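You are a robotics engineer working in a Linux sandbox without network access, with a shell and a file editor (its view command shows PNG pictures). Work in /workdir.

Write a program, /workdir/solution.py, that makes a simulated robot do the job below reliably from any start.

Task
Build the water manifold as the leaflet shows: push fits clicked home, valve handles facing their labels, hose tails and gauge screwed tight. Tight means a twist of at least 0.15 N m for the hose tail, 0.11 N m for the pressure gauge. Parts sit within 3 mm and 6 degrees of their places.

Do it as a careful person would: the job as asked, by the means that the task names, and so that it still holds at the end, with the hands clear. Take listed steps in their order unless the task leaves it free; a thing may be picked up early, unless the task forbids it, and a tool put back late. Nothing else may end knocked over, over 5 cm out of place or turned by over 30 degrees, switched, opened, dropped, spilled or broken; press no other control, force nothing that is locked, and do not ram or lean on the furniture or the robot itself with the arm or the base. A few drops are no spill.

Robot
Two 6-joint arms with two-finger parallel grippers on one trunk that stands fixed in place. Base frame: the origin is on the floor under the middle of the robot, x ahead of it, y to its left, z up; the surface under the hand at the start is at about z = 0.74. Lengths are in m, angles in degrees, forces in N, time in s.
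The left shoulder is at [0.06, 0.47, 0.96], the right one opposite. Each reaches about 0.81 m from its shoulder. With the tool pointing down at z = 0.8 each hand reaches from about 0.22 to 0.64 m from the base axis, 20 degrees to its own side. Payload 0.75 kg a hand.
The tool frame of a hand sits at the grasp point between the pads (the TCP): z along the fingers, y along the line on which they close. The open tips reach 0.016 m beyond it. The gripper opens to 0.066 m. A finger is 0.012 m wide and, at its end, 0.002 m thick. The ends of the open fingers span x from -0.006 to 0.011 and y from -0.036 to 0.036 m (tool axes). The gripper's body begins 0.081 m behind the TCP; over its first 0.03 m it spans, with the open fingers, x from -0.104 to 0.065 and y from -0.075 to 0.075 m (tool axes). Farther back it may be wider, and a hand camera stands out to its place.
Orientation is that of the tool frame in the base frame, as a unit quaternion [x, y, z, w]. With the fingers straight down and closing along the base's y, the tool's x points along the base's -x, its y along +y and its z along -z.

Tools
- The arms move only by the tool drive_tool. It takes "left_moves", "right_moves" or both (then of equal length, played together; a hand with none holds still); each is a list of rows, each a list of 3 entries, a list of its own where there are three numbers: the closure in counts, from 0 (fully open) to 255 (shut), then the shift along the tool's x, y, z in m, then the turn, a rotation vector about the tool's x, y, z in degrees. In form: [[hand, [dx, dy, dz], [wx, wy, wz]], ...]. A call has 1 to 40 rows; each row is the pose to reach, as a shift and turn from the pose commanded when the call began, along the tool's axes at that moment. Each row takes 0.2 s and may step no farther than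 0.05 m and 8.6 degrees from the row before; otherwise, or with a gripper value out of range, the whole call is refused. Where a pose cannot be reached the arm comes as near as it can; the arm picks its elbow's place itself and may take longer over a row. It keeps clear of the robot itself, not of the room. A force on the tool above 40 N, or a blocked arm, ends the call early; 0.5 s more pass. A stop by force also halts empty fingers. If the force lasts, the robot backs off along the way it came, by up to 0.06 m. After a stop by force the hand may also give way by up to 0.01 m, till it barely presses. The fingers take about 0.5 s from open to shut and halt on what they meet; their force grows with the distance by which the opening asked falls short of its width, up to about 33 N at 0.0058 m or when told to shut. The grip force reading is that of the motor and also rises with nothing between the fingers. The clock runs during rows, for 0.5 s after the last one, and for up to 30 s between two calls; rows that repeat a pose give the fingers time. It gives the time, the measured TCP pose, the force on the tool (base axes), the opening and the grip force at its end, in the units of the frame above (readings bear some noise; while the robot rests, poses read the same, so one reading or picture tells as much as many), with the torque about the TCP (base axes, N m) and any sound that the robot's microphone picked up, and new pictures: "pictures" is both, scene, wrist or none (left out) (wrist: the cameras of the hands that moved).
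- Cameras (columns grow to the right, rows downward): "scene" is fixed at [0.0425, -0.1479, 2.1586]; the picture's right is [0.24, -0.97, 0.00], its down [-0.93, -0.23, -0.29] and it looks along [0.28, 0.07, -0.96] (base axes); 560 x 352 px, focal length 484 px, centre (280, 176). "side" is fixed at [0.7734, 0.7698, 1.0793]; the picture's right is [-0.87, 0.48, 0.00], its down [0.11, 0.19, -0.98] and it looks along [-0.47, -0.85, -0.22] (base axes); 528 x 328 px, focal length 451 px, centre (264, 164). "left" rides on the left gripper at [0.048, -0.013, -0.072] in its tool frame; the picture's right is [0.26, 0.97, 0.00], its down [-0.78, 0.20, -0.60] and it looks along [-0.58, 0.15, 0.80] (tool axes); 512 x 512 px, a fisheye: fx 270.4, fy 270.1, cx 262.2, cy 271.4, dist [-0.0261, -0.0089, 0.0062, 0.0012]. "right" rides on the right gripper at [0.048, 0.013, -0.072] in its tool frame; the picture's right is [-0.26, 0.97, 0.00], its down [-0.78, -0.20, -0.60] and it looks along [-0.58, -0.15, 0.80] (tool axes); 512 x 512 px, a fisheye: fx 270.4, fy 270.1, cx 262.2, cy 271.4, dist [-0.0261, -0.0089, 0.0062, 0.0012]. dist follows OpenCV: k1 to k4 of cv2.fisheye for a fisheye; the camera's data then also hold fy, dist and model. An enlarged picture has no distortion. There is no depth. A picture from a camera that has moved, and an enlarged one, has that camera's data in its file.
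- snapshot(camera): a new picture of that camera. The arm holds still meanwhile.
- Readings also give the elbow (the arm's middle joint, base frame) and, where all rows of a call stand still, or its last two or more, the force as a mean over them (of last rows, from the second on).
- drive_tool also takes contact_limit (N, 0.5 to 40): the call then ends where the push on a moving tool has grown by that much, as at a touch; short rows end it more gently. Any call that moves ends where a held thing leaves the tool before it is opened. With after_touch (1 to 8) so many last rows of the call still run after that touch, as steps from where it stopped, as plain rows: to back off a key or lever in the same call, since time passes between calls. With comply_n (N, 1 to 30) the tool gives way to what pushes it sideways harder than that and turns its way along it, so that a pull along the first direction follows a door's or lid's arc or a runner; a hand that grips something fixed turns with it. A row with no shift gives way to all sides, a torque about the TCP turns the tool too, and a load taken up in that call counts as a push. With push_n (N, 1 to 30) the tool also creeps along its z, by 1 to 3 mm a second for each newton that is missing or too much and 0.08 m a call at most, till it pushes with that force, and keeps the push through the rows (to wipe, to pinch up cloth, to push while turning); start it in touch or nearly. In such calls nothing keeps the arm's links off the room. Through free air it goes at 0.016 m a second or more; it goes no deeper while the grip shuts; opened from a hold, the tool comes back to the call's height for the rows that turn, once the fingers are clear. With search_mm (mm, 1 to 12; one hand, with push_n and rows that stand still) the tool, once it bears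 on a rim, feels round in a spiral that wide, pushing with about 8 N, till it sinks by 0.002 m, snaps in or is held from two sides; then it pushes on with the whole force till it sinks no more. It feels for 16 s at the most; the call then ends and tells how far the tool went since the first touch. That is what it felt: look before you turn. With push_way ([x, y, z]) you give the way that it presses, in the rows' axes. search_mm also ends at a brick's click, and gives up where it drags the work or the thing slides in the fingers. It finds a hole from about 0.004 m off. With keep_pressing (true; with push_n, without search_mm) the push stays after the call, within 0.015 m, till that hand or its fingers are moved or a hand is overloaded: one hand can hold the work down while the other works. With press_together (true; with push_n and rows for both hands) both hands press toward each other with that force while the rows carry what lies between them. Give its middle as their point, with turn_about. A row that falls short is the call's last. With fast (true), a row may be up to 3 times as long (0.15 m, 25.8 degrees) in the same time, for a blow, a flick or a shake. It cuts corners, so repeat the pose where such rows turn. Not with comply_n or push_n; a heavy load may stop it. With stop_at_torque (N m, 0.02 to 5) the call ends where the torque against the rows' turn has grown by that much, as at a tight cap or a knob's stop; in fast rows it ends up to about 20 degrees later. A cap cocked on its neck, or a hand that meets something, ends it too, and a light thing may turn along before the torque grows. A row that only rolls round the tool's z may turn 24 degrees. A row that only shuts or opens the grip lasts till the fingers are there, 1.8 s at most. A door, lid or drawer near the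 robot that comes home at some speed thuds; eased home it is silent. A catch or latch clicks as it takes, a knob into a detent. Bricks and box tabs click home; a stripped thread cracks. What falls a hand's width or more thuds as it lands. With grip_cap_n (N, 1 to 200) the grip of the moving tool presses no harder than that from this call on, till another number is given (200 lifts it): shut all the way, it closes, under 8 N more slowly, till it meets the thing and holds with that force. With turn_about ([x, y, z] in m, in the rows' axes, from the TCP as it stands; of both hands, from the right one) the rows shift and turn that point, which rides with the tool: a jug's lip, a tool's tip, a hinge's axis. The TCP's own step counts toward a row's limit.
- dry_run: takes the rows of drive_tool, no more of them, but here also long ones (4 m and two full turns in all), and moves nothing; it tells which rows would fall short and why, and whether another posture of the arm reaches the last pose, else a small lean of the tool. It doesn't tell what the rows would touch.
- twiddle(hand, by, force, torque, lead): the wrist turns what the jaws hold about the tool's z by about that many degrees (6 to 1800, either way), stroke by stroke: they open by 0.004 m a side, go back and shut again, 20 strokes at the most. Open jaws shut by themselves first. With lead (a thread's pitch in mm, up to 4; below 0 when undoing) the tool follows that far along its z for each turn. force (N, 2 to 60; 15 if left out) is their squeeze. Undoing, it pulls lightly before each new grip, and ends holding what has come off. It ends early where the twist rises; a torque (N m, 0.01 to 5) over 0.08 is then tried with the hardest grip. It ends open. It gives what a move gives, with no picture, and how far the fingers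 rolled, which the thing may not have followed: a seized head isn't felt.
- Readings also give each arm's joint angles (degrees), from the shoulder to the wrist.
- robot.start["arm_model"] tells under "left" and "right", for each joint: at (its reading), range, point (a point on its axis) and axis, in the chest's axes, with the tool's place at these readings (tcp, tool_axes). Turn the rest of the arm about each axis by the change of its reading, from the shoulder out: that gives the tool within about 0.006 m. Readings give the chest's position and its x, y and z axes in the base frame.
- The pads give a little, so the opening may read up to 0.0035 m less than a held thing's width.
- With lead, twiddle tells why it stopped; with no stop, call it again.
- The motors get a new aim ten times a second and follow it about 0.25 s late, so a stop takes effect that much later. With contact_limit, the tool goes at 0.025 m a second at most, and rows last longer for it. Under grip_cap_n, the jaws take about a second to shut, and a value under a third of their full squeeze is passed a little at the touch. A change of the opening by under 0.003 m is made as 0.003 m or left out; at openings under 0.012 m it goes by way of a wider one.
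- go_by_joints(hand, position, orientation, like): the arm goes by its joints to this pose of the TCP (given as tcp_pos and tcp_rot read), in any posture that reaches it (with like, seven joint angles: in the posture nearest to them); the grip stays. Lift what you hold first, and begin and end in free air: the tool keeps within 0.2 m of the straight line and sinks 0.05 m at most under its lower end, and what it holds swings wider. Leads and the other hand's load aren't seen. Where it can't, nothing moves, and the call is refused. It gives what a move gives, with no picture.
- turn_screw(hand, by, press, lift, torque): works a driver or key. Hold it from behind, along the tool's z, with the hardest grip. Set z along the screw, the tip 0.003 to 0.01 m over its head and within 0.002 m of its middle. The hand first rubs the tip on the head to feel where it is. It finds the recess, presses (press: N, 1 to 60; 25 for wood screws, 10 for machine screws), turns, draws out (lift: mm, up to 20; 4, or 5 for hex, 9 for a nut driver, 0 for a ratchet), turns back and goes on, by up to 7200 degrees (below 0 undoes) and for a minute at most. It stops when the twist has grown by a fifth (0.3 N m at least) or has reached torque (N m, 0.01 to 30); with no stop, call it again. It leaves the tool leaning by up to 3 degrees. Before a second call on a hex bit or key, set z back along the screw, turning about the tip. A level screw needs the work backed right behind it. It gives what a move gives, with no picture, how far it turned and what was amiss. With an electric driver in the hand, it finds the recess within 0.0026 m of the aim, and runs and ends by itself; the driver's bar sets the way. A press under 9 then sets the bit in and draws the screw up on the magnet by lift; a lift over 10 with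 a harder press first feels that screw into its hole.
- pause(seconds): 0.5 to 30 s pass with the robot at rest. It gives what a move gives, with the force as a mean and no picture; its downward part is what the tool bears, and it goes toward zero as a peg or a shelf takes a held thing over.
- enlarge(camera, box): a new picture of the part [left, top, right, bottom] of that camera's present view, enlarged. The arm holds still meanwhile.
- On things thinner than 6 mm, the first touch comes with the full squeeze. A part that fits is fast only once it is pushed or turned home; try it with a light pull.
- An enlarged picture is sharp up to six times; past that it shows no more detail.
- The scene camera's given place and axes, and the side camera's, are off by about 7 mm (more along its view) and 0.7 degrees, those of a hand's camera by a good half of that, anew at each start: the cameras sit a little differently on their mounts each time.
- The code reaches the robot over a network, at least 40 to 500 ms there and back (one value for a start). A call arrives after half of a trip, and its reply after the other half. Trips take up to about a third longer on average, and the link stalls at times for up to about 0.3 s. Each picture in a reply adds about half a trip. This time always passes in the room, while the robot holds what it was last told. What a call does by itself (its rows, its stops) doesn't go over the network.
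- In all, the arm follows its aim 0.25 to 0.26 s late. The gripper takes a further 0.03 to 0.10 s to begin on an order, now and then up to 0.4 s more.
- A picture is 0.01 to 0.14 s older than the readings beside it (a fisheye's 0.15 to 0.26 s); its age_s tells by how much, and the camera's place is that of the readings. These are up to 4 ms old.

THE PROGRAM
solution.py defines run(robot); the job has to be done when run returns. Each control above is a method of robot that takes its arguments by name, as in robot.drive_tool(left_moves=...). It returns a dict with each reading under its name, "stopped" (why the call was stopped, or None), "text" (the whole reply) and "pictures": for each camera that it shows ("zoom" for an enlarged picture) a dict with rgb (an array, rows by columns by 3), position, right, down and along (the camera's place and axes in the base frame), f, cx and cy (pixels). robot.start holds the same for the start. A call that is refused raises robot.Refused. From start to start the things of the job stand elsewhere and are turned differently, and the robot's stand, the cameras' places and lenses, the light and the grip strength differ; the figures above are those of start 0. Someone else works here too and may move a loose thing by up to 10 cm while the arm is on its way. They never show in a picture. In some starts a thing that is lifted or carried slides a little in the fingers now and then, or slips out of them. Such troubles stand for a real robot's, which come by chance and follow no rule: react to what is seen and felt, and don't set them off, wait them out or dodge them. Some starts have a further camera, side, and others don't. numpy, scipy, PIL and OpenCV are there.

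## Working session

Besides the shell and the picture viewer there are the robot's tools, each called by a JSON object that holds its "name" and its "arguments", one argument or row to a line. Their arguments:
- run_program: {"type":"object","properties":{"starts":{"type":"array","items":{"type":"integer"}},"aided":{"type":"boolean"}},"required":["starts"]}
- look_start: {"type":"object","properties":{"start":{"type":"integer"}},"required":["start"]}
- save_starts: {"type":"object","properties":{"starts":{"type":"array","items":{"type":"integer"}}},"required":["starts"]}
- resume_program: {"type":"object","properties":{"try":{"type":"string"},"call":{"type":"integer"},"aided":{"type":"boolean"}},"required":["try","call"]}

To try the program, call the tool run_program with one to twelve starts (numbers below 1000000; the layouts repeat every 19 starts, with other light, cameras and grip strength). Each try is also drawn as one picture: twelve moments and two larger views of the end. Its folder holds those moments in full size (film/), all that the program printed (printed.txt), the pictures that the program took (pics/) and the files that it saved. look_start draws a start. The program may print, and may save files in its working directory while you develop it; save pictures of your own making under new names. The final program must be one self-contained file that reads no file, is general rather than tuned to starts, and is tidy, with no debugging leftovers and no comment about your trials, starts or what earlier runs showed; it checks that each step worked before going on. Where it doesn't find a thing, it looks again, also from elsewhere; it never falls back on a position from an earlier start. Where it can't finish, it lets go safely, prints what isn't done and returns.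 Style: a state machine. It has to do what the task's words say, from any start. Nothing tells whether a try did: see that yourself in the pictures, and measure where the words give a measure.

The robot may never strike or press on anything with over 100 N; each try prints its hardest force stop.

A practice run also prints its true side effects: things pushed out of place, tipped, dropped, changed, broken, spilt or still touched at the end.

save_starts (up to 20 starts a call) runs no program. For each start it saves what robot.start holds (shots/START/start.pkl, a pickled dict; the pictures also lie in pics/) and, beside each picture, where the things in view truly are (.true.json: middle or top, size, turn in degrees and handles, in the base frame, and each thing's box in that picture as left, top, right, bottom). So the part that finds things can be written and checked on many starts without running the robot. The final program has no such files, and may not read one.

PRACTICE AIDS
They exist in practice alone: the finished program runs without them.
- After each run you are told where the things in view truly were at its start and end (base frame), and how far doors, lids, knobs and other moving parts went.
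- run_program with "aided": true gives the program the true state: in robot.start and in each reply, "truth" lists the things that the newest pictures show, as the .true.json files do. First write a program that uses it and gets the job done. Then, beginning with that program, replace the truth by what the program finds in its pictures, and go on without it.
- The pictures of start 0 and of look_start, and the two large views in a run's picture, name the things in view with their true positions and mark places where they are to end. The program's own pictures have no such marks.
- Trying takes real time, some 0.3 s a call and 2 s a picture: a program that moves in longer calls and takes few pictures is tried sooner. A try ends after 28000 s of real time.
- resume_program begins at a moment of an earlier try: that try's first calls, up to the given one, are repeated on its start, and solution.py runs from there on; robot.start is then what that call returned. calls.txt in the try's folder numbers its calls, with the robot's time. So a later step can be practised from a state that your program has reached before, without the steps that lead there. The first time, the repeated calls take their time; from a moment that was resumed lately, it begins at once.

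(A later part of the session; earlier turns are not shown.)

```bash
cd /workdir; cat src/00_geometry.py src/10_shapes.py src/20_fitting.py
```

```text
"""Builds the water manifold of the leaflet.

The steps, in the leaflet's order: three risers and the gauge adaptor are pushed into the
manifold, the valves onto the risers, the strainer washers are laid into the valves, the hose
tails and the gauge are screwed tight.

Everything is placed in the board's frame: its origin lies on the table under the middle of the
manifold, x points away from the labels and z up. Shapes of the board and the parts are fitted
to the pictures; the same fits calibrate each arm as it works. Lengths are in metres and angles
in degrees, unless said otherwise. Poses are 4 x 4 matrices.
"""
import collections
import itertools
import re

import cv2
import numpy as np
from scipy.sparse.csgraph import dijkstra
from scipy.spatial import ConvexHull
from scipy.spatial.transform import Rotation

MM = 1e-3
rad, deg, norm = np.radians, np.degrees, np.linalg.norm


# ---------------------------------------------------------------------------------- geometry
def unit(v):
    v = np.asarray(v, float)
    return v / norm(v, axis=-1, keepdims=True)


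def shift(x=0.0, y=0.0, z=0.0):
    T = np.tile(np.eye(4), np.broadcast(x, y, z).shape + (1, 1))
    T[..., 0, 3], T[..., 1, 3], T[..., 2, 3] = x, y, z
    return T


def turn(axis, angle):
    T = np.tile(np.eye(4), np.shape(angle) + (1, 1))
    i, j = (axis + 1) % 3, (axis + 2) % 3
    T[..., i, i] = T[..., j, j] = np.cos(rad(angle))
    T[..., j, i] = np.sin(rad(angle))
    T[..., i, j] = -T[..., j, i]
    return T


def rx(angle):
    return turn(0, angle)


def ry(angle):
    return turn(1, angle)


def rz(angle):
    return turn(2, angle)


def pose(rotation, position):
    T = shift(*position)
    T[:3, :3] = rotation
    return T


def inv(T):
    back = T.copy()
    back[..., :3, :3] = np.swapaxes(T[..., :3, :3], -1, -2)
    back[..., :3, 3] = -np.einsum('...ij,...j->...i', back[..., :3, :3], T[..., :3, 3])
    return back


def apply(T, points):
    return np.asarray(points) @ T[:3, :3].T + T[:3, 3]


def twist(d):
    """The pose of a shift and a rotation vector (in radians)."""
    return pose(Rotation.from_rotvec(d[3:]).as_matrix(), d[:3])


def untwist(T):
    return np.r_[T[:3, 3], Rotation.from_matrix(T[:3, :3]).as_rotvec()]


def adjoint(T):
    """Takes a small motion in the frame T to the same motion in T's parent frame."""
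    R = T[:3, :3]
    return np.block([[R, np.cross(T[:3, 3], R.T).T], [np.zeros((3, 3)), R]])


def spread(mm, degrees, frame=None):
    """A covariance of small motions, given along the axes of a frame and about its origin."""
    A = np.eye(6) if frame is None else adjoint(frame)
    return A @ np.diag(np.r_[np.ones(3) * mm * MM, np.ones(3) * rad(degrees)] ** 2) @ A.T


def angle_between(a, b):
    return deg(np.arccos(np.clip(np.sum(unit(a) * unit(b), axis=-1), -1, 1)))


def wrap(angle):
    return (angle + 180) % 360 - 180


def heading(v):
    return deg(np.arctan2(v[..., 1], v[..., 0]))


def tool_turn(azimuth, lean, roll=0):
    """Fingers that lean from straight down toward the azimuth; at roll 0 the camera is underneath."""
    return rz(azimuth) @ ry(180 - np.asarray(lean)) @ rz(roll)


# ------------------------------------------------------------------------------------ shapes
COLOURS = dict(     # red, green, blue, and how far the hue and the brightness vary
    unknown=(120, 120, 120, 0.01, 0.01), finger=(14, 14, 14, 0.01, 0.01),
    table=(175, 177, 157, 0.022, 0.05), board=(138, 106, 68, 0.04, 0.07), wood=(188, 148, 94, 0.05, 0.08),
    cleat=(140, 88, 52, 0.08, 0.1), hole=(70, 53, 34, 0.07, 0.12), pvc=(90, 46, 26, 0.17, 0.15),
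    bore=(26, 16, 12, 0.15, 0.15), red=(165, 35, 32, 0.3, 0.15), blue=(46, 90, 155, 0.22, 0.16),
    yellow=(209, 175, 50, 0.2, 0.13), white=(230, 229, 224, 0.05, 0.07), grey=(140, 139, 131, 0.03, 0.1),
    shade=(48, 48, 44, 0.06, 0.2), black=(22, 20, 17, 0.11, 0.16), brass=(130, 96, 32, 0.15, 0.15),
    steel=(155, 152, 140, 0.06, 0.14), paper=(186, 178, 160, 0.025, 0.06), mesh=(205, 205, 198, 0.05, 0.16))
MAT = {name: i for i, name in enumerate(COLOURS)}


class Revolved:
    """A solid of revolution about its own z. The profile runs from the bottom over the
    outside to the top: (z, r, material of the stretch that ends here), in mm."""

    def __init__(self, profile, frame=shift()):
        self.profile, self.frame, self.back = profile, frame, np.linalg.inv(frame)
        self.z, self.r = (np.array([p[k] for p in profile], float) * MM for k in (0, 1))
        self.mat = np.array([MAT[p[2]] for p in profile[1:]])
        self.centre = apply(frame, [0, 0, (self.z.min() + self.z.max()) / 2])
        self.size = np.hypot(np.ptp(self.z) / 2, self.r.max())
        dz, dr = np.diff(self.z), np.diff(self.r)
        self.flat = np.abs(dz) < 1e-7
        self.slope = dr / np.where(self.flat, 1, dz)
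        self.normal = unit(np.stack([dz, -dr], 1))

    def moved(self, T):
        return Revolved(self.profile, T @ self.frame)

    def hit(self, eye, rays):
        o, d = apply(self.back, eye), rays @ self.back[:3, :3].T
        k, z0, z1, r0, r1 = self.slope, self.z[:-1], self.z[1:], self.r[:-1], self.r[1:]
        dz = d[:, 2:] + 1e-12
        ro = r0 + k * (o[2] - z0)
        a = (d[:, :1] ** 2 + d[:, 1:2] ** 2) - (k * dz) ** 2 + 1e-14
        b = (d[:, :2] @ o[:2])[:, None] - ro * k * dz
        disc = b * b - a * (o[0] ** 2 + o[1] ** 2 - ro * ro)
        root = np.sqrt(np.maximum(disc, 0))
        best = np.full(a.shape, np.inf)
        for t in ((-b - root) / a, (-b + root) / a):
            z = o[2] + t * dz
            ok = (disc > 0) & (t > 0) & ((z - z0) * (z - z1) <= 0) & ~self.flat
            best = np.where(ok & (t < best), t, best)
        t = (z0 - o[2]) / dz
        r = np.hypot(o[0] + t * d[:, :1], o[1] + t * d[:, 1:2])
        best = np.where(self.flat & (t > 0) & ((r - r0) * (r - r1) <= 0), t, best)
        i = best.argmin(1)
        t = best[np.arange(len(d)), i]
        out = unit(o[:2] + np.where(np.isfinite(t), t, 0)[:, None] * d[:, :2] + 1e-12)
        normal = np.concatenate([out * self.normal[i, :1], self.normal[i, 1:]], 1)
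        return t, self.mat[i], normal @ self.back[:3, :3]

    def outline(self, eye, step):
        o = apply(self.back, eye)
        points, tangents = [], []
        for z, r in zip(self.z, self.r):
            if r > 0:
                n = max(10, int(2 * np.pi * r / step))
                a = np.arange(n) * (2 * np.pi / n)
                points.append(np.stack([r * np.cos(a), r * np.sin(a), 0 * a + z], 1))
                tangents.append(np.stack([-np.sin(a), np.cos(a), 0 * a], 1))
        for i in np.flatnonzero(~self.flat & (self.normal[:, 0] > 0)):
            c = (self.r[i] + self.slope[i] * (o[2] - self.z[i])) / (np.hypot(o[0], o[1]) + 1e-9)
            r, z = self.r[i:i + 2], self.z[i:i + 2]
            for a in np.arctan2(o[1], o[0]) + np.arccos(c) * np.array([1, -1]) if abs(c) < 1 else ():
                add_line(points, tangents, *np.stack([r * np.cos(a), r * np.sin(a), z], 1), step)
        return apply(self.frame, np.vstack(points)), np.vstack(tangents) @ self.frame[:3, :3].T


class Convex:
    """The convex hull of some corners (in mm)."""

    def __init__(self, corners, material):
        self.corners = np.array(corners, float) * MM
        self.mat = MAT[material]
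        self.centre = (self.corners.min(0) + self.corners.max(0)) / 2
        self.size = norm(self.corners - self.centre, axis=1).max()
        hull = ConvexHull(self.corners)
        self.planes = np.unique(hull.equations.round(7), axis=0)
        self.edges = [np.intersect1d(hull.simplices[i], hull.simplices[j])
                      for i, near in enumerate(hull.neighbors) for j in near
                      if i < j and hull.equations[i, :3] @ hull.equations[j, :3] < 0.999]

    def hit(self, eye, rays):
        rate = rays @ self.planes[:, :3].T + 1e-13
        t = -(self.planes[:, :3] @ eye + self.planes[:, 3]) / rate
        entry = np.where(rate < 0, t, -np.inf)
        near, far = entry.max(1), np.where(rate > 0, t, np.inf).min(1)
        return (np.where((near <= far) & (near > 0), near, np.inf), np.full(len(rays), self.mat),
                self.planes[entry.argmax(1), :3])

    def outline(self, eye, step):
        points, tangents = [], []
        for edge in self.edges:
            add_line(points, tangents, *self.corners[edge], step)
        return np.vstack(points), np.vstack(tangents)


def add_line(points, tangents, a, b, step):
    length = np.sqrt((b - a) @ (b - a))
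    n = int(length / step + 0.6)
    points.append(a + (b - a) * ((np.arange(n) + 0.5) / max(n, 1))[:, None])
    tangents.append(np.repeat((b - a)[None] / length, n, 0))


def cuboid(x, y, z, material):
    return Convex(list(itertools.product(x, y, z)), material)


def cast(bodies, rays):
    """The first hit of rays from the origin on bodies [(solids, pose)]: depth, material, normal."""
    depth, mat, normal = np.full(len(rays), np.inf), np.zeros(len(rays), int), np.zeros((len(rays), 3))
    for solids, T in bodies:
        eye, local = -T[:3, 3] @ T[:3, :3], rays @ T[:3, :3]
        for solid in solids:
            to = solid.centre - eye
            along = local @ to
            i = np.flatnonzero((to @ to - along ** 2 < solid.size ** 2) & (along > -solid.size))
            if len(i):
                t, m, n = solid.hit(eye, local[i])
                first = t < depth[i]
                i = i[first]
                depth[i], mat[i], normal[i] = t[first], m[first], n[first] @ T[:3, :3].T
    return depth, mat, normal


class Block:
    """A box, or a cylinder along its z, that the hands keep clear of."""

    def __init__(self, frame, half, is_round=False):
        self.frame, self.back, self.half, self.is_round = frame, inv(frame), np.array(half), is_round

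    def moved(self, T):
        return Block(T @ self.frame, self.half, self.is_round)

    def distance(self, points):
        x, y, z = self.back[:3, :3] @ points.T + self.back[:3, 3:]
        z = np.abs(z) - self.half[2]
        if self.is_round:
            x = np.sqrt(x * x + y * y) - self.half[0]
            y = np.minimum(x, 0)
            inside = np.maximum(x, z)
        else:
            x, y = np.abs(x) - self.half[0], np.abs(y) - self.half[1]
            inside = np.maximum(np.maximum(x, y), z)
        x, y, z = np.maximum(x, 0), np.maximum(y, 0), np.maximum(z, 0)
        return np.sqrt(x * x + y * y + z * z) + np.minimum(inside, 0)


def box(x, y, z):
    ranges = np.array([x, y, z]) * MM
    return Block(shift(*ranges.mean(1)), np.abs(np.diff(ranges)[:, 0]) / 2)


def drum(z0, z1, r):
    return Block(shift(z=(z0 + z1) / 2 * MM), np.array([r, r, (z1 - z0) / 2]) * MM, True)


# ---------------------------------------------------------------- fitting shapes to pictures
def features(rgb):
    """Red and blue against green, and brightness: logarithms, so that light cancels in a contrast."""
    log = np.log(np.asarray(rgb, np.float32) + 12)
    r, g, b = log[..., 0], log[..., 1], log[..., 2]
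    return np.stack([r - g, b - g, 0.1 * (r + g + b)], -1)


LOOKS = features([colour[:3] for colour in COLOURS.values()])


def lookup(image, uv):
    flat = (uv.reshape(-1, 2) - 0.5).astype(np.float32)
    rows = np.resize(flat, (len(flat) // 1024 + 1, 1024, 2))
    values = cv2.remap(image, rows, None, cv2.INTER_LINEAR, borderMode=cv2.BORDER_REPLICATE)
    return values.reshape(rows.shape[0] * 1024, -1)[:len(flat)].reshape(uv.shape[:-1] + (-1,))


class View:
    """A picture with its camera's optics."""

    def __init__(self, picture):
        self.rgb = picture['rgb']
        self.size = np.array(self.rgb.shape[1::-1])
        self.f = picture['f']
        self.focal = np.array([self.f, picture.get('fy', self.f)])
        self.centre = np.array([picture['cx'], picture['cy']])
        self.fisheye = np.array(picture['dist']) if picture.get('model') == 'fisheye' else None
        u, _, v = np.linalg.svd(np.array([picture[k] for k in ('right', 'down', 'along')], float).T)
        self.stated = pose(u @ v, picture['position'])
        self.blurred = {}

    def bend(self, angle):
        k, a = self.fisheye, np.minimum(angle, 1.3) ** 2
        return 1 + a * (k[0] + a * (k[1] + a * (k[2] + a * k[3])))

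    def project(self, points):
        if self.fisheye is None:
            return self.centre + self.focal * points[..., :2] / np.maximum(points[..., 2:], 1e-4)
        r = np.maximum(np.hypot(points[..., :1], points[..., 1:2]), 1e-12)
        angle = np.arctan2(r, points[..., 2:])
        return self.centre + self.focal * points[..., :2] * (angle * self.bend(angle) / r)

    def rays(self, uv):
        xy = (uv - self.centre) / self.focal
        if self.fisheye is None:
            return unit(np.concatenate([xy, np.ones_like(xy[..., :1])], -1))
        angle = r = np.maximum(np.hypot(xy[..., :1], xy[..., 1:]), 1e-12)
        for _ in range(4):
            angle = r / self.bend(angle)
        return np.concatenate([xy / r * np.sin(angle), np.cos(angle)], -1)

    def smooth(self, sigma):
        """The colours and the features of the picture, blurred."""
        if sigma not in self.blurred:
            if sigma > 1.2:
                rgb, look = self.smooth(1.2)
                self.blurred[sigma] = rgb, cv2.GaussianBlur(look, (0, 0), sigma)
            else:
                rgb = cv2.GaussianBlur(self.rgb.astype(np.float32), (0, 0), sigma)
                self.blurred[sigma] = rgb, features(rgb)
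        return self.blurred[sigma]

    def shows(self, uv, margin=4):
        u, v = uv[..., 0], uv[..., 1]
        ok = (u > margin) & (v > margin) & (u < self.size[0] - margin) & (v < self.size[1] - margin)
        if self.fisheye is not None:
            ok &= np.hypot(u - self.centre[0], v - self.centre[1]) < 1.06 * self.f - margin
        return ok


class Edges:
    """The edges of a body that a view should show, with the contrast expected across each."""

    def __init__(self, view, solids, T, others, pitch=5.0, most=1000):
        eye = inv(T)[:3, 3]
        lines = [s.outline(eye, pitch * max(norm(s.centre - eye) - 0.4 * s.size, 0.08) / view.f)
                 for s in solids]
        points, tangent = (np.vstack(column) for column in zip(*lines))
        seen = apply(T, points)
        uv, far = view.project(seen), norm(seen, axis=1)
        bodies = [(solids, T)] + list(others)
        i = np.flatnonzero(view.shows(uv) & (seen[:, 2] > 0.01))
        i = i[np.linspace(0, len(i) - 1, min(len(i), 4 * most)).astype(int)]
        i = i[cast(bodies, seen[i] / far[i, None])[0] > far[i] - 0.6 * MM]
        i = i[np.linspace(0, len(i) - 1, min(len(i), 2 * most)).astype(int)]
        along = view.project(apply(T, points[i] + 1e-4 * tangent[i])) - uv[i]
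        across = unit(along[:, ::-1] * [1, -1] + 1e-12)
        beside = cast(bodies, view.rays(np.vstack([uv[i] + 1.5 * across, uv[i] - 1.5 * across])))
        (da, db), (ma, mb), (na, nb) = (np.split(column, 2) for column in beside)
        da, db = np.minimum(da, 9), np.minimum(db, 9)
        keep = (ma != mb) | (np.abs(da - db) > 0.004 + 0.02 * far[i]) | ((na * nb).sum(1) < 0.75)
        keep &= (ma != MAT['black']) | (mb != MAT['black'])
        keep &= np.abs(np.minimum(da, db) - far[i]) < 0.005 + 8 * far[i] / view.f
        keep &= norm(along, axis=1) > 0.25e-4 * view.f / far[i]
        if np.all(solids[0].mat == MAT['finger']):
            keep &= (points[i, 2] > -0.03) & (np.minimum(ma, mb) == MAT['unknown'])
            ma, mb = (np.where(m == MAT['unknown'], MAT['white'], m) for m in (ma, mb))
        else:
            keep &= (ma != MAT['finger']) & (mb != MAT['finger'])
        self.view, self.points, self.across = view, points[i][keep], across[keep]
        contrast = LOOKS[ma[keep]] - LOOKS[mb[keep]]
        self.strength = norm(contrast, axis=1)
        self.signed = (np.minimum(ma, mb)[keep] > 0) & (self.strength > 0.07)
        self.way = unit(contrast + 1e-9)

    def place(self, T):
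        """The edges' pixels, and how these move with a small motion of the body."""
        steps = np.vstack([np.zeros(3), 1e-5 * np.eye(3)])
        uv = self.view.project(apply(T, self.points[:, None] + steps))
        moves = np.swapaxes(uv[:, 1:] - uv[:, :1], 1, 2) / 1e-5
        return uv[:, 0], np.concatenate([moves, np.cross(self.points[:, None], moves)], 2)

    def match(self, contrast):
        """How well measured contrasts (edges by trials by features) suit the expected ones, 0 to 1."""
        size = np.sqrt(np.einsum('ijk,ijk->ij', contrast, contrast)) + 1e-6
        part = (contrast @ self.way[:, :, None].astype(np.float32))[..., 0]
        signed = np.maximum(part, 0) * (0.3 + 0.7 * (part / size) ** 2)
        scale = np.clip(0.35 * self.strength, 0.04, 0.3)[:, None].astype(np.float32)
        return np.where(self.signed[:, None], signed / (signed + scale), 0.6 * size / (size + 0.1))

    def candidates(self, T, reach):
        """Up to three edges of the picture across each model edge: offsets in pixels and their worth."""
        uv = self.view.project(apply(T, self.points))
        s = np.arange(-reach - 2, reach + 2.01, 0.5)
        line = uv[:, None] + s[:, None] * self.across[:, None]
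        aside = self.across[:, None, ::-1] * [1.3, -1.3]
        colours, looks = (sum(lookup(image, line + k * aside) for k in (-1, 0, 1)) / 3
                          for image in self.view.smooth(0.8))
        worth = self.match(looks[:, 6:] - looks[:, :-6])[:, 1:-1]
        slope = norm(colours[:, 2:] - colours[:, :-2], axis=2)[:, 2:-2]
        before, here, after = slope[:, :-2], slope[:, 1:-1], slope[:, 2:]
        worth = worth * ((here >= before) & (here > after)) * here / (here + 1.5)
        offset = s[4:-4] + 0.25 * (after - before) / np.maximum(2 * here - before - after, 1e-6)
        best = np.argsort(-worth, axis=1)[:, :3]
        return uv, np.take_along_axis(offset, best, 1), np.take_along_axis(worth, best, 1)


class Fit:
    """A body's pose in the camera's frame, its covariance, and the share of its edges that were found."""

    def __init__(self, T, cov, share, count):
        self.T, self.cov, self.share, self.count = T, cov, share, count


def search(views, solids, T, cov, others=(), rounds=6, trials=300):
    """Coarse alignment: draws poses from the prior and narrows in on those that suit the pictures."""
    random = np.random.default_rng(1)
    sets = [e for e in (Edges(v, solids, T, others, 8, 130) for v in views) if len(e.points) > 4]
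    if not sets:
        return T
    placed = [e.place(T) for e in sets]
    prior = np.linalg.inv(cov)
    mean, wide = np.zeros(6), cov
    for k in range(rounds):
        d = mean + random.standard_normal((trials * (3 if k == 0 else 1), 6)) @ np.linalg.cholesky(wide).T
        d[0] = mean
        score, total = 0, 0
        for e, (uv, J) in zip(sets, placed):
            blur = np.sqrt(((J @ wide) * J).sum() / len(J) / 2)
            sigma = min((1.2, 2.0, 3.0, 4.5), key=lambda s: abs(s - 0.3 * blur))
            look, across = e.view.smooth(sigma)[1], (1.4 * sigma * e.across[:, None]).astype(np.float32)
            at = (uv[:, None] + (J @ d.T).transpose(0, 2, 1)).astype(np.float32)
            contrast = lookup(look, at + across) - lookup(look, at - across)
            score = score + (e.match(contrast) * e.view.shows(at)).sum(0)
            total += len(uv)
        score = score / total - 0.002 * ((d @ prior) * d).sum(1)
        elite = d[np.argsort(-score)[:trials // 15]]
        mean = elite[:6].mean(0)
        wide = 0.7 * np.cov(elite.T) + 0.15 * wide
    return T @ twist(elite[0])


def refine(views, solids, T, cov, others=(), start=None, reaches=(7, 3), pitch=5.0):
    """Fine alignment on the pictures' edges, with the prior (T, cov)."""
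    prior, now = np.linalg.inv(cov), T if start is None else start
    info, found, count = prior, 0, 0
    for reach in reaches:
        sets = [e for e in (Edges(v, solids, now, others, pitch) for v in views) if len(e.points) > 4]
        if not sets:
            break
        seen = [e.candidates(now, reach) for e in sets]
        for sigma in np.geomspace(0.6 * reach, max(0.7, 0.15 * reach), 5):
            info, pull, found, count = prior.copy(), -prior @ untwist(inv(T) @ now), 0, 0
            for e, (origin, offset, worth) in zip(sets, seen):
                uv, J = e.place(now)
                miss = offset - ((uv - origin) * e.across).sum(1)[:, None]
                weight = worth * np.exp(-0.25 * (miss / sigma) ** 2)
                i = np.arange(len(uv)), weight.argmax(1)
                miss, weight, J = miss[i], weight[i], np.einsum('ni,nik->nk', e.across, J)
                info += J.T @ (J * weight[:, None]) * 0.3
                pull += J.T @ (weight * miss) * 0.3
                votes = np.where(e.signed, 1, 0.4)
                found += np.minimum(weight / np.where(e.signed, 0.3, 0.15), 1) @ votes
                count += votes.sum()
            now = now @ twist(np.linalg.solve(info, pull))
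    return Fit(now, np.linalg.inv(info), found / max(count, 1), count)


def align(views, solids, T, cov, others=()):
    return refine(views, solids, T, cov, others, search(views, solids, T, cov, others))
```

```bash
cd /workdir; cat src/30_models.py src/40_arm.py
```

```text
# ------------------------------------------------------------------- the board and the parts
TABLE_EDGE, BOARD_TOP, STRIP_TOP, PLATE_TOP, PIPE_AXIS, SOCKET_TOP = -225, 12, 24, 26, 47.5, 80     # mm
SOCKET_X, SOCKET_Y = 12, (127.5, 42.5, -42.5, -127.5)
STRIPS = ((15, 250, 95, ((-70, 13.5), (0, 13.5), (70, 13.5))),      # x, y, half length, holes
          (15, -250, 95, ((-70, 8.5), (0, 8.5), (70, 8.5))),
          (-15, -320, 65, ((-40, 13.5), (40, 7))))
PIPE_FRAME = shift(SOCKET_X * MM, 0, PIPE_AXIS * MM) @ rx(-90)


def sleeve(z0, z1, r, material, frame, edge=0):
    corners = ((z0, 0), (z0, r - edge), (z0 + edge, r), (z1 - edge, r), (z1, r - edge), (z1, 0))
    return Revolved([c + (material,) for c in dict.fromkeys(corners)], frame)


def socket_solid(y):
    profile = [(-24, 16.65, 'pvc'), (-1.2, 16.65, 'pvc'), (0, 15.5, 'pvc'), (0, 13.8, 'pvc'), (-1.1, 12.7, 'pvc'),
               (-18, 12.7, 'bore'), (-18, 0, 'bore')]
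    return Revolved(profile, shift(SOCKET_X * MM, y * MM, SOCKET_TOP * MM))


def board_solids():
    solids = [cuboid((-55, 55), (-190, 190), (BOARD_TOP, PLATE_TOP), 'wood'),
              cuboid((-185, 145), (-400, 400), (0, BOARD_TOP), 'board'),
              Revolved([(-167.5, 15.2, 'pvc'), (166, 15.2, 'pvc')], PIPE_FRAME),
              sleeve(166, 186, 18.6, 'blue', PIPE_FRAME, 1.5), sleeve(-185.5, -167.5, 18.6, 'pvc', PIPE_FRAME, 1.5),
              sleeve(78, 92, 16.4, 'steel', PIPE_FRAME), sleeve(-92, -78, 16.4, 'steel', PIPE_FRAME)]
    for y, label in zip(SOCKET_Y, ('red', 'blue', 'yellow', 'white')):
        solids += [cuboid((-48, -28), (y - 35, y + 35), (PLATE_TOP, PLATE_TOP + 0.2), label),
                   sleeve(y - 28.2, y + 28.2, 16.7, 'pvc', PIPE_FRAME), socket_solid(y)]
    for x, y, half, holes in STRIPS:
        solids.append(cuboid((x - half, x + half), (y - 20, y + 20), (BOARD_TOP, STRIP_TOP), 'wood'))
        solids += [Revolved([(STRIP_TOP + 0.05, r, 'hole'), (STRIP_TOP + 0.05, 0, 'hole')],
                            shift((x + along) * MM, y * MM)) for along, r in holes]
    return solids


BOARD = board_solids()
TABLE = [cuboid((TABLE_EDGE, 580), (-620, 615), (-30, 0), 'table')]
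CLEATS = [((x * x0, x * x1), (y * y0, y * y1), (0, 22)) for x in (-1, 1) for y in (-1, 1)
          for x0, x1, y0, y1 in ((55, 66, 160, 201), (25, 55, 190, 201))]
TRIM = [cuboid(*cleat, 'cleat') for cleat in CLEATS]
TRIM += [cuboid((-20, 44), (y - 7, y + 7), (PLATE_TOP, PLATE_TOP + 1), 'white') for y in (-85, 85)]
LEAFLET = (0, 2), (-212, 212), (0, 302)     # about the middle of its foot, before it leans back
LEAFLET_LEAN = 30
SUPPORTS = [box((TABLE_EDGE, 580), (-620, 615), (-60, 0)), box((-185, 145), (-400, 400), (-60, BOARD_TOP)),
            box((-55, 55), (-190, 190), (0, PLATE_TOP))]
SUPPORTS += [box((x - half, x + half), (y - 20, y + 20), (0, STRIP_TOP)) for x, y, half, _ in STRIPS]
SUPPORTS += [box((x * 25, x * 67), (y * 160, y * 202), (0, 21)) for x in (-1, 1) for y in (-1, 1)]
FIXTURES = SUPPORTS + [drum(-186, 186, 18).moved(PIPE_FRAME), box((-600, 900), (640, 900), (-60, 900))]
FIXTURES += [drum(PIPE_AXIS, SOCKET_TOP, 16.6).moved(shift(SOCKET_X * MM, y * MM)) for y in SOCKET_Y]


DIRECTIONS = np.array([rz(137.5 * k)[:3, :3] @ (np.sqrt(1 - z * z), 0, z)
                       for k, z in enumerate(np.linspace(-1, 1, 150))])      # spread evenly over a sphere


def ground(xy, margin):
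    """The height of what parts may rest on, with its raised areas grown by the margin."""
    height = np.max([(np.abs(xy - b.frame[:2, 3]) < b.half[:2] + margin).all(-1) * (b.frame[2, 3] + b.half[2])
                     for b in SUPPORTS], 0)
    for x, y, _, holes in STRIPS:
        for along, r in holes:
            height[norm(xy - np.array([x + along, y]) * MM, axis=-1) < r * MM - margin] = BOARD_TOP * MM
    return height


class Kind:
    """A kind of part. Its frame has z along its axis, pointing up once it is fitted, and its origin
    at its lower end. Sizes are given in mm.

    hull: (z0, z1, r) of the drums that contain it. stations: (z, r, cost) of the places to grip it.
    lying: (tilt, roll) of the ways it rests on its side. seat: how deep it goes into or over the
    part below it. squeeze: the force to hold it with.
    """

    def __init__(self, name, family, solids, hull, stations, lying, seat, squeeze=200, handle=(), backs=(0, 4, 8, 11)):
        self.name, self.family, self.solids, self.squeeze = name, family, solids, squeeze
        self.length, self.seat = hull[-1][1] * MM, seat * MM
        self.radius = max(r for _, _, r in hull) * MM
        self.stations, self.backs = np.array(stations) * [MM, MM, 1], np.array(backs) * MM
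        self.blocks = [drum(*d) for d in hull] + [box(*b) for b in handle]
        self.is_round = not handle
        self.middle = np.array([0, 0, self.length / 2])
        self.size = np.hypot(self.length / 2, self.radius) + 0.005 * bool(handle)
        ring = rad(np.arange(0, 360, 15))
        rims = [(r * np.cos(a), r * np.sin(a), z) for z0, z1, r in hull
                for z in np.linspace(z0, z1, 2 + int((z1 - z0) / 8)) for a in ring]
        self.corners = np.array(rims + [c for b in handle for c in itertools.product(*b)]) * MM
        self.upright = self.resting(shift())
        self.lying = [self.resting(ry(tilt) @ rz(roll)) for tilt, roll in lying]
        self.rests = [self.upright, self.resting(ry(180))] + self.lying
        self.rests += [self.resting(ry(90) @ rz(roll)) for roll in (-75, -38, 0, 38, 75) if handle]
        self.count = 3 if family in ('washer', 'tail') else 1
        self.templates = {}

    def resting(self, T):
        """The part, turned by T, on the plane z = 0 with its middle over the origin."""
        x, y, _ = apply(T, self.middle)
        return shift(-x, -y, -apply(T, self.corners)[:, 2].min()) @ T

    def reversed(self, T):
        return T @ shift(z=self.length) @ ry(180)

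    def rarity(self, T):
        """A small count against the ways in which a part seldom rests."""
        propped = not self.is_round and T[2, 0] < -0.1
        return 0.1 * (propped or T[2, 2] < (0.9 if self.family in ('washer', 'gauge') else -0.9))

    def template(self, T):
        """The points of the surface that show in a camera that sees the part at T: places, materials, weights."""
        k = (DIRECTIONS @ (inv(T)[:3, 3] - self.middle)).argmax()
        if k not in self.templates:
            far, step = 1.0, self.size / 13
            u, v = np.mgrid[-13:14, -13:14].reshape(2, -1) * step
            way = DIRECTIONS[k]
            eye = shift(*self.middle) @ rz(heading(way)) @ ry(180 + deg(np.arccos(way[2]))) @ shift(z=-far)
            rays = unit(np.c_[u, v, 0 * u + far])
            depth, mat, _ = cast([(self.solids, inv(eye))], rays)
            i = np.flatnonzero(mat)
            telling = np.isin(mat[i], [MAT[m] for m in ('red', 'blue', 'yellow')]) & (self.family != 'adaptor')
            self.templates[k] = apply(eye, rays[i] * depth[i, None]), mat[i], (1 + telling) * (step / MM) ** 2
        return self.templates[k]


def riser_kind(colour, n):
    profile = [(15, 0, 'bore'), (15, 10.1, 'bore'), (0, 10.1, 'bore'), (0, 11.45, 'pvc'), (0.9, 12.35, 'pvc'),
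               (n - 33.2, 12.35, 'pvc'), (n - 20.9, 12.35, colour), (n - 0.9, 12.35, 'pvc'), (n, 11.45, 'pvc'),
               (n, 10.1, 'pvc'), (n - 15, 10.1, 'bore'), (n - 15, 0, 'bore')]
    stations = [(z, 12.5, abs(z - 0.5 * n - 8) / 60) for z in np.arange(n - 11, 10, -11)]
    return Kind(colour + ' riser', 'riser', [Revolved(profile)], [(0, n, 12.5)], stations, [(90, 0)], 18)


def valve_kind(colour):
    profile = [(18, 0, 'bore'), (18, 12.7, 'bore'), (1.1, 12.7, 'bore'), (0, 13.8, 'pvc'), (0, 15.5, 'pvc'),
               (1.2, 16.65, 'pvc'), (18.3, 16.65, 'pvc'), (22.1, 19.45, 'pvc'), (44.2, 19.45, 'pvc'), (50.9, 12.9, 'pvc'),
               (62.3, 12.9, 'pvc'), (63.1, 12.1, 'pvc'), (63.1, 9, 'pvc'), (48, 9, 'bore'), (48, 0, 'bore')]
    handle = (-35.6, -27.9), (-4.8, 4.8), (12.8, 55.2)
    solids = [Revolved(profile), cuboid(*handle, colour),
              Revolved([(17, 7.8, colour), (27.9, 7.8, colour)], shift(z=34 * MM) @ ry(-90))]
    return Kind(colour + ' valve', 'valve', solids, [(0, 20, 16.7), (20, 45.5, 19.5), (45.5, 49, 16.5), (49, 63, 13)],
                [(33, 19.5, 0), (58, 12.9, 0.8), (61, 12.9, 1.4), (9, 16.7, 0.8), (4, 16.7, 1.3)], [(90, 116), (90, -116)], 18,
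                handle=[handle, ((-28, -18), (-7.5, 7.5), (26.5, 41.5))])


RISERS = [riser_kind('red', 55), riser_kind('blue', 72), riser_kind('yellow', 90)]
VALVES = [valve_kind(colour) for colour in ('red', 'blue', 'yellow')]
ADAPTOR = Kind('gauge adaptor', 'adaptor', [Revolved(
    [(0, 0, 'blue'), (0, 11.5, 'blue'), (1, 12.45, 'blue'), (18.5, 12.45, 'blue'), (18.5, 16.65, 'blue'),
     (43.5, 16.65, 'blue'), (44.3, 15.9, 'blue'), (44.3, 10.4, 'blue'), (44.3, 6.25, 'brass'), (32, 6.25, 'black'),
     (32, 0, 'blue')])],
    [(0, 18.5, 12.5), (18.5, 44.3, 16.7)], [(33, 16.7, 0), (27, 16.7, 0.1), (9, 12.5, 1)], [(90, 0)], 18)
WASHER = Kind('strainer washer', 'washer', [Revolved(
    [(0, 0, 'steel'), (0, 4.75, 'steel'), (2.2, 7.38, 'steel'), (10.45, 7.38, 'steel'), (10.45, 11.3, 'black'),
     (11.15, 12, 'black'), (17.3, 12, 'black'), (18, 11.3, 'black'), (18, 7.2, 'black'), (17.3, 6.5, 'black'),
     (10.9, 6.5, 'black'), (10.9, 0, 'mesh')])],
    [(0, 2.2, 5), (2.2, 10.5, 7.4), (10.5, 18, 12)], [(14.5, 12, 0), (3, 7.4, 3)], [(67, 0), (90, 0)], 10.45,
    squeeze=3, backs=(9, 11, 12.5))
WEDGED = [rz(azimuth + 20 * k) @ shift(MM, 0, 14.5 * MM) @ ry(tilt) @ shift(*-WASHER.middle)
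          for k, tilt in enumerate((28, 46)) for azimuth in range(0, 360, 40)]      # a washer caught askew over its seat
TAIL = Kind('hose tail', 'tail', [Revolved(
    [(15.2, 0, 'shade'), (15.2, 13.45, 'shade'), (0, 13.45, 'shade'), (0, 16.8, 'grey'), (1.2, 18.2, 'grey'),
     (17.8, 18.2, 'grey'), (19.1, 17.2, 'grey'), (19.1, 6.4, 'grey'), (26.3, 6.4, 'grey'), (26.3, 7.6, 'grey'),
     (33.2, 6.25, 'grey'), (33.2, 7.6, 'grey'), (40.2, 6.25, 'grey'), (40.2, 7.6, 'grey'), (46.9, 6.25, 'grey'),
     (46.9, 4.8, 'grey'), (35, 4.8, 'shade'), (35, 0, 'shade')])],
    [(0, 19, 18.2), (19, 44, 7.6), (44, 47, 6.3)], [(10, 18, 0), (33, 7.5, 0.8)], [(111, 0)], 16.1)
GAUGE = Kind('pressure gauge', 'gauge', [Revolved(
    [(0, 0, 'brass'), (0, 5, 'brass'), (1, 6, 'brass'), (9.6, 6, 'brass'), (9.6, 8.7, 'brass'), (16, 8.7, 'brass'),
     (16, 19.5, 'black'), (17.5, 21, 'black'), (34.5, 21, 'black'), (36.3, 19.2, 'black'), (36.3, 0, 'white')])],
    [(0, 9.6, 6), (9.6, 16, 9.5), (16, 36.3, 21)], [(27, 21, 0)], [(90, 0), (47, 0)], 8)
KINDS = RISERS + [ADAPTOR] + VALVES + [WASHER, TAIL, GAUGE]


# ---------------------------------------------------------------------------------- the hand
WIDEST = 0.066
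FINGER = ((15, (-1.1, 9), 0, 1), (-35, (-18.6, 19), 4.7, 18.2),      # z, x range, inner face, thickness
          (-50, (-24, 29), 6.1, 24), (-81, (-24, 29), 6.1, 24))


def finger_solids(opening, sections=FINGER, grow=1.0):
    y = opening / MM / 2
    return [Convex([(x + np.sign(x - 4) * grow, side * (y + face), z + grow) for z, xs, inner, thick in sections
                    for x in xs for face in (inner - grow, inner + thick + grow)], 'finger') for side in (-1, 1)]


def hand_spheres():
    """Groups of spheres (x, y, z, r, jaw) that cover the hand; those with a jaw ride with that finger."""
    def row(a, b, n):
        return list(np.linspace(a, b, n))
    groups = []
    for s in (-1, 1):
        groups.append([p for x0, x1 in ((-5, -5), (2.5, 3), (10, 11)) for p in
                       row((x0, s, 15, 1, s), (x1, 5 * s, -4, 4.5, s), 5)])
        groups.append([p for x0, x1 in ((-6, -16), (3, 2), (11, 21)) for p in
                       row((x0, 7.5 * s, -11, 7, s), (x1, 17 * s, -45, 13, s), 4)]
                      + [(x, 18 * s, -66, 16, s) for x in (-11, 13)])
        groups.append([(x, s * y, -94, 21, 0) for x in (-15, 12) for y in (12, 37, 62)])
    groups.append([(54, y, -76, 15, 0) for y in (-13, 13)] + [(36, 0, -84, 14, 0)])
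    groups.append([(x, y, z, 21, 0) for x, z in ((-100, -111), (-75, -122)) for y in (-11, 11)]
                  + [(-45, 0, -128, 22, 0)])
    groups.append([(-5, 0, -122, 32, 0), (0, 0, -160, 46, 0), (0, 0, -200, 46, 0)])
    return [np.array(group, float) * [MM, MM, MM, MM, 1] for group in groups]


def finger_faces():
    """Groups of points on the inner faces of the fingers, which come nearest to what they grip."""
    (z0, xs0, inner0, _), (z1, xs1, inner1, _) = FINGER[:2]
    rows = np.linspace((z0, inner0, *xs0), (z1, inner1, *xs1), 12)
    return [np.array([(x * MM, s * inner * MM, z * MM, 0, s) for z, inner, *xs in rows for x in np.linspace(*xs, 4)])
            for s in (-1, 1)]


HAND, FACES = hand_spheres(), finger_faces()


def tidy(kind, T):
    """The same pose, with a round part turned about its axis so that its y is level."""
    if not kind.is_round:
        return T
    tilt = angle_between(T[:3, 2], [0, 0, 1])
    return shift(*T[:3, 3]) @ rz(heading(T[:3, 2])) @ ry(tilt) @ rz(-heading(T[:3, 2]) * (tilt < 20))


def at_rest(kind, T, margin):
    """The pose in which a part that is let down as at T comes to rest, with its middle over the same point."""
    x, y, _ = apply(T, kind.middle)
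    turned = pose(T[:3, :3], (0, 0, 0))
    tilts = np.array([rx(a) @ ry(b) for a in (0, -2, 2) for b in (0, -2, 2)])
    for _ in range(14):
        trials = (tilts @ turned)[:, :3, :3]
        points = np.einsum('nij,kj->nki', trials, kind.corners - kind.middle)
        heights = (ground(points[..., :2] + [x, y], margin) - points[..., 2]).max(1)
        k = (heights + 0.12 * MM * norm(tilts[:, :2, 2], axis=1) / rad(2)).argmin()
        turned = tilts[k] @ turned
        if k == 0:
            break
    return shift(x, y, heights[k]) @ turned @ shift(*-kind.middle)


def upright_to(T, place):
    """The place, turned about its axis to be as near to T as it can."""
    turned = (inv(place) @ T)[:2, :2]
    return place @ rz(deg(np.arctan2(turned[1, 0] - turned[0, 1], turned[0, 0] + turned[1, 1])))


# ---------------------------------------------------------------------------------- the arms
SHOULDER = dict(left=(0.06, 0.47, 0.96), right=(0.06, -0.47, 0.96))
UPPER_ARM, FOREARM, HAND_LENGTH = (0.06, 0.0, 0.3), 0.3, 0.1997
LOWEST = np.array([-40, -60, 30, -170, -100, -170])      # joint angles that the program keeps within
HIGHEST = np.array([85, 68, 152, 170, 115, 170])
LEAST_PITCH = 9                                          # the wrist is singular at zero
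MOST_ROWS = 40
COMPLIANCE = np.array([0.13, 0.13, 0.11, 0.65, 0.35, 0.65])      # degrees per N m


def joint_frames(side, q):
    """The frames of the six joints and of the tool, in the base frame."""
    s = -1 if side == 'left' else 1
    q = np.moveaxis(np.asarray(q, float), -1, 0)
    links = (shift(*SHOULDER[side]) @ rz(s * q[0]), ry(q[1]), shift(*UPPER_ARM) @ ry(q[2] - 90),
             shift(FOREARM) @ rx(s * q[3]), ry(q[4]), rx(s * q[5]), shift(HAND_LENGTH) @ ry(90))
    return list(itertools.accumulate(links, np.matmul))


def forward(side, q):
    return joint_frames(side, q)[-1]


def inverse(side, T, flipped=False):
    """The joint angles for tool poses (NaN where out of reach); flipped bends the wrist the other way."""
    s = -1 if side == 'left' else 1
    wrist = T[..., :3, 3] - HAND_LENGTH * T[..., :3, 2] - SHOULDER[side]
    azimuth, out, far = heading(wrist), np.hypot(wrist[..., 0], wrist[..., 1]), norm(wrist, axis=-1)
    upper, offset = norm(UPPER_ARM), deg(np.arctan2(UPPER_ARM[0], UPPER_ARM[2]))
    with np.errstate(invalid='ignore'):
        rise = np.arccos((upper ** 2 + far ** 2 - FOREARM ** 2) / (2 * upper * far))
        bend = np.arccos((far ** 2 - upper ** 2 - FOREARM ** 2) / (2 * upper * FOREARM))
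    shoulder, elbow = deg(np.arctan2(out, wrist[..., 2]) - rise) - offset, deg(bend) + offset
    M = ry(90 - shoulder - elbow) @ rz(-azimuth) @ T @ ry(-90)
    way = np.where(flipped, -1, 1)
    return np.stack([s * azimuth, shoulder, elbow, s * deg(np.arctan2(way * M[..., 1, 0], -way * M[..., 2, 0])),
                     way * deg(np.arccos(np.clip(M[..., 0, 0], -1, 1))),
                     s * deg(np.arctan2(way * M[..., 0, 1], way * M[..., 0, 2]))], -1)


def jacobian(side, q, point=None):
    """How a point of the hand (the TCP if none) moves and turns with each joint, per radian."""
    s = -1 if side == 'left' else 1
    frames = np.array(joint_frames(side, q))
    axes = frames[np.arange(6), :3, [2, 1, 1, 0, 1, 0]] * np.array([s, 1, 1, s, 1, s])[:, None]
    point = frames[6, :3, 3] if point is None else point
    return np.hstack([np.cross(axes, point - frames[:6, :3, 3]), axes]).T


def gravity_torques(side, q):
    frames = joint_frames(side, q)
    shoulder, elbow, wrist = (frames[k][:3, 3] for k in (0, 2, 3))
    masses = ((0.8, (shoulder + elbow) / 2, 2), (0.75, (elbow + wrist) / 2, 3),
              (1.0, wrist + 0.08 * frames[6][:3, 2], 6))
    return sum(-9.81 * kg * jacobian(side, q, at)[2] * (np.arange(6) < joints) for kg, at, joints in masses)


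class Trouble(Exception):
    """A step did not go as planned; the state machine recovers from it."""


class Arm:
    """One arm: its calibration against the board, and moves that make up for sag and friction."""

    def __init__(self, robot, side, board):
        self.robot, self.side = robot, side
        self.board = board                  # the board's pose, as this arm finds it
        self.offsets = np.zeros(6)          # true joint angles less the readings
        self.cov = np.diag(np.r_[rad([1.5, 1.5, 1.5, 2.5, 2.5, 4]), 0.02, 0.02, 0.004, rad([0.1, 0.1, 0.8])] ** 2)
        self.mount = None                   # the tool's pose in the hand camera's frame
        self.tint = None                    # that camera's colour cast
        self.bias = np.zeros(6)             # the lag of each joint that the model of sag and friction misses
        self.closure, self.squeeze, self.heard = 0, 200, ''
        self.take(robot.start)
        self.at_rest()

    def at_rest(self):
        """Takes the motors' command to be what holds the arm where it is, as it is after any stop."""
        self.way = np.zeros(6)
        self.command = self.q + self.lead(self.q, self.way)

    def take(self, reply):
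        """Notes the readings of a reply. The tool's pose reads finer than the joints, so both are used."""
        side = self.side
        q = np.delete(np.array(reply[side + '_joint angles'], float), 2)
        T = forward(side, q)
        turned = Rotation.from_quat(reply[side + '_tcp_rot']) * Rotation.from_matrix(T[:3, :3].T)
        weight = 1 / np.array([1e-4] * 3 + [6e-4] * 3)
        A = jacobian(side, q) * weight[:, None]
        miss = np.r_[reply[side + '_tcp_pos'] - T[:3, 3], turned.as_rotvec()] * weight
        self.q = q + deg(np.linalg.solve(A.T @ A + np.eye(6) / rad(0.035) ** 2, A.T @ miss))
        self.opening = reply[side + '_opening']
        back = self.board[:3, :3].T
        self.force = back @ reply.get(side + '_mean force', reply[side + '_ft_force'])
        self.torque = back @ reply[side + '_ft_torque']
        self.reply = reply
        self.heard += ' '.join(re.findall('^heard:.*', reply['text'], re.MULTILINE))
        return reply

    def tool(self, q=None):
        """The tool's true pose on the board."""
        return inv(self.board) @ forward(self.side, (self.q if q is None else q) + self.offsets)

    def camera(self):
        return self.tool() @ inv(self.mount)

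    def joints(self, T, flipped=None):
        """The joint readings at which the tool truly has the poses T."""
        return inverse(self.side, self.board @ T, self.q[4] < 0 if flipped is None else flipped) - self.offsets

    def sight(self):
        """How the board would seem to move with each error of the calibration."""
        J = jacobian(self.side, self.q + self.offsets, np.zeros(3))
        return np.hstack([-adjoint(inv(self.board)) @ J, np.eye(6)])

    def slack(self):
        """What the calibration cannot explain, as a motion of the board."""
        return spread(0.5, 0.25, self.tool() @ shift(z=-0.1))

    def board_doubt(self):
        H = self.sight()
        return H @ self.cov @ H.T + self.slack()

    def calibrate(self, fit):
        """Learns from a fit of the board in this arm's camera."""
        H = self.sight()
        gain = self.cov @ H.T @ np.linalg.inv(self.board_doubt() + fit.cov)
        step = gain @ untwist(self.camera() @ fit.T)
        self.offsets = self.offsets + deg(step[:6])
        self.board = self.board @ twist(step[6:])
        self.cov = self.cov - gain @ H @ self.cov
        self.cov[6:, 6:] += spread([0.25, 0.25, 0], [0, 0, 0.04])      # the board is loose

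    def lead(self, q, way, wrench=None):
        """How far the command must run ahead of joints that move that way, with that wrench on the work."""
        torque = gravity_torques(self.side, q)
        if wrench is not None:
            R = self.board[:3, :3]
            torque = torque - jacobian(self.side, q).T @ np.r_[R @ wrench[:3], R @ wrench[3:]]
        friction = np.array([0.1, 0.2, 0.33, 0.24, 0.22, 0.24]) + [0, 0.075, 0, 0, 0, 0] * np.abs(torque)
        return self.bias + [0, -0.15, 0, 0, -0.07, 0] - COMPLIANCE * torque + way * friction

    def go(self, q, splits=3):
        """Goes by the joints, in free air; where the robot finds no such way, in shorter legs."""
        way = np.clip(self.way + (q - self.q) / 0.05, -1, 1)
        command = q + self.lead(q, way) - self.bias / 2
        aim = forward(self.side, command)
        try:
            self.take(self.robot.go_by_joints(
                hand=self.side, position=aim[:3, 3].tolist(), like=np.insert(command, 2, 0).tolist(),
                orientation=Rotation.from_matrix(aim[:3, :3]).as_quat().tolist()))
            self.command, self.way, self.bias = command, way, self.bias / 2
        except self.robot.Refused as refusal:
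            log('REFUSED', splits, self.side, self.q.round(), q.round(), refusal)  #dev
            if splits:
                stops = self.q + np.outer((0.5, 0.35, 0.65), q - self.q)
                self.go(max(stops, key=lambda stop: min(abs(stop[4]), LEAST_PITCH)), splits - 1)
                self.go(q, splits - 1)
            elif q[4] * self.q[4] > 0:
                self.follow([q])
        self.check_arrival(q)

    def glide(self, q):
        """Goes the same way gently, in rows; these cannot pass a straight wrist."""
        n = int(np.ceil((np.abs(q - self.q) / [3, 3, 3, 6, 6, 6]).max()))
        path = np.linspace(self.q, q, n + 1)[1:]
        straight = np.flatnonzero(np.abs(path[:-1, 4]) < LEAST_PITCH)
        if len(straight):
            self.follow(path[:straight[0]])
            self.go(path[straight[-1] + 1])
            path = path[straight[-1] + 2:]
        self.follow(path)
        self.check_arrival(q)

    def check_arrival(self, q):
        if self.reply['stopped'] or np.abs(self.q - q).max() > 5:
            self.at_rest()
            raise Trouble(f'the {self.side} arm did not get where it was sent')

    def send(self, commands, **options):
        """Plays joint commands as rows of drive_tool, with more rows between those too far apart."""
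        steps = []
        for before, command in zip([self.command] + list(commands), commands):
            poses = forward(self.side, np.linspace(before, command, 9))
            d = np.array([untwist(T) for T in inv(poses[:-1]) @ poses[1:]]) * 8
            n = 1 + int(max(norm(d[:, :3], axis=1).max() / 0.04, deg(norm(d[:, 3:], axis=1)).max() / 7.5))
            steps += list(np.linspace(before, command, n + 1)[1:])
        pictures = options.pop('pictures', 'none')
        while steps:
            moves = [untwist(T) for T in inv(forward(self.side, self.command)) @ forward(self.side, steps[:MOST_ROWS])]
            moves = list(itertools.takewhile(lambda d: norm(d[3:]) < rad(150), moves))
            rows = [[self.closure, d[:3].tolist(), deg(d[3:]).tolist()] for d in moves]
            try:
                self.take(self.robot.drive_tool(**{self.side + '_moves': rows}, **options, grip_cap_n=self.squeeze,
                                                pictures=pictures if len(rows) == len(steps) else 'none'))
            except self.robot.Refused as refusal:
                raise Trouble(f'the {self.side} arm refused a move: {refusal}')
            self.command, steps = steps[len(rows) - 1], steps[len(rows):]
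            if self.reply['stopped']:
                self.at_rest()
                break
        return self.reply

    def follow(self, path, hold=0, wrench=None, joints=6, **options):
        """Follows joint angles, one row each; only so many joints from the shoulder get a new command.

        With a wrench it works against something, and a stop is no trouble."""
        if not len(path):
            return
        if not np.isfinite(path).all():
            raise Trouble(f'the {self.side} arm cannot reach there')
        commands, before, start = [], self.q, self.q
        for q in path:
            self.way = np.clip(self.way + (q - before) / 0.04, -1, 1)
            commands.append(np.where(np.arange(6) < joints, q + self.lead(q, self.way, wrench), self.command))
            before = q
        stopped = self.send(commands + commands[-1:] * hold, **options)['stopped']
        if wrench is None:
            if stopped:
                raise Trouble(f'the {self.side} arm was {stopped}')
            asked = (np.abs(self.way) > 0.9) & (np.abs(path[-1] - start) > 0.04) & (np.arange(6) < joints)
            gain = np.array([0.6, 0.6, 0.6, 0.15, 0.5, 0.15])
            self.bias += asked * gain * np.clip(path[-1] - self.q, -0.4, 0.4)

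    def line(self, goal, pace=0.02, **options):
        """Moves the tool straight to a pose, by the pace in each row."""
        start = self.tool()
        d = untwist(inv(start) @ goal)
        n = int(max(1, np.ceil(norm(d[:3]) / pace), np.ceil(deg(norm(d[3:])) / 5)))
        self.follow(self.joints(np.array([start @ twist(d * k / n) for k in range(1, n + 1)])), **options)

    def settle(self, point, goal, within=0.6 * MM, tries=4):
        """Brings a point of the hand (tool frame) to the goal, with the large joints alone."""
        for _ in range(tries):
            here = apply(self.tool(), point)
            if norm((goal - here) * [1, 1, 0.6]) < within:
                break
            J = jacobian(self.side, self.q + self.offsets, apply(self.board, here))[:3, :3]
            step = deg(np.linalg.solve(J, self.board[:3, :3] @ (goal - here)))
            self.follow([self.q + np.r_[step, 0, 0, 0]], joints=3)
        return goal - apply(self.tool(), point)

    def grip(self, opening, squeeze=None, hold=0, **options):
        """Moves the fingers only."""
        self.closure = int(np.clip(255 * (1 - opening / WIDEST), 0, 255))
        self.squeeze = squeeze or self.squeeze
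        return self.send([self.command] * (1 + hold), **options)
```

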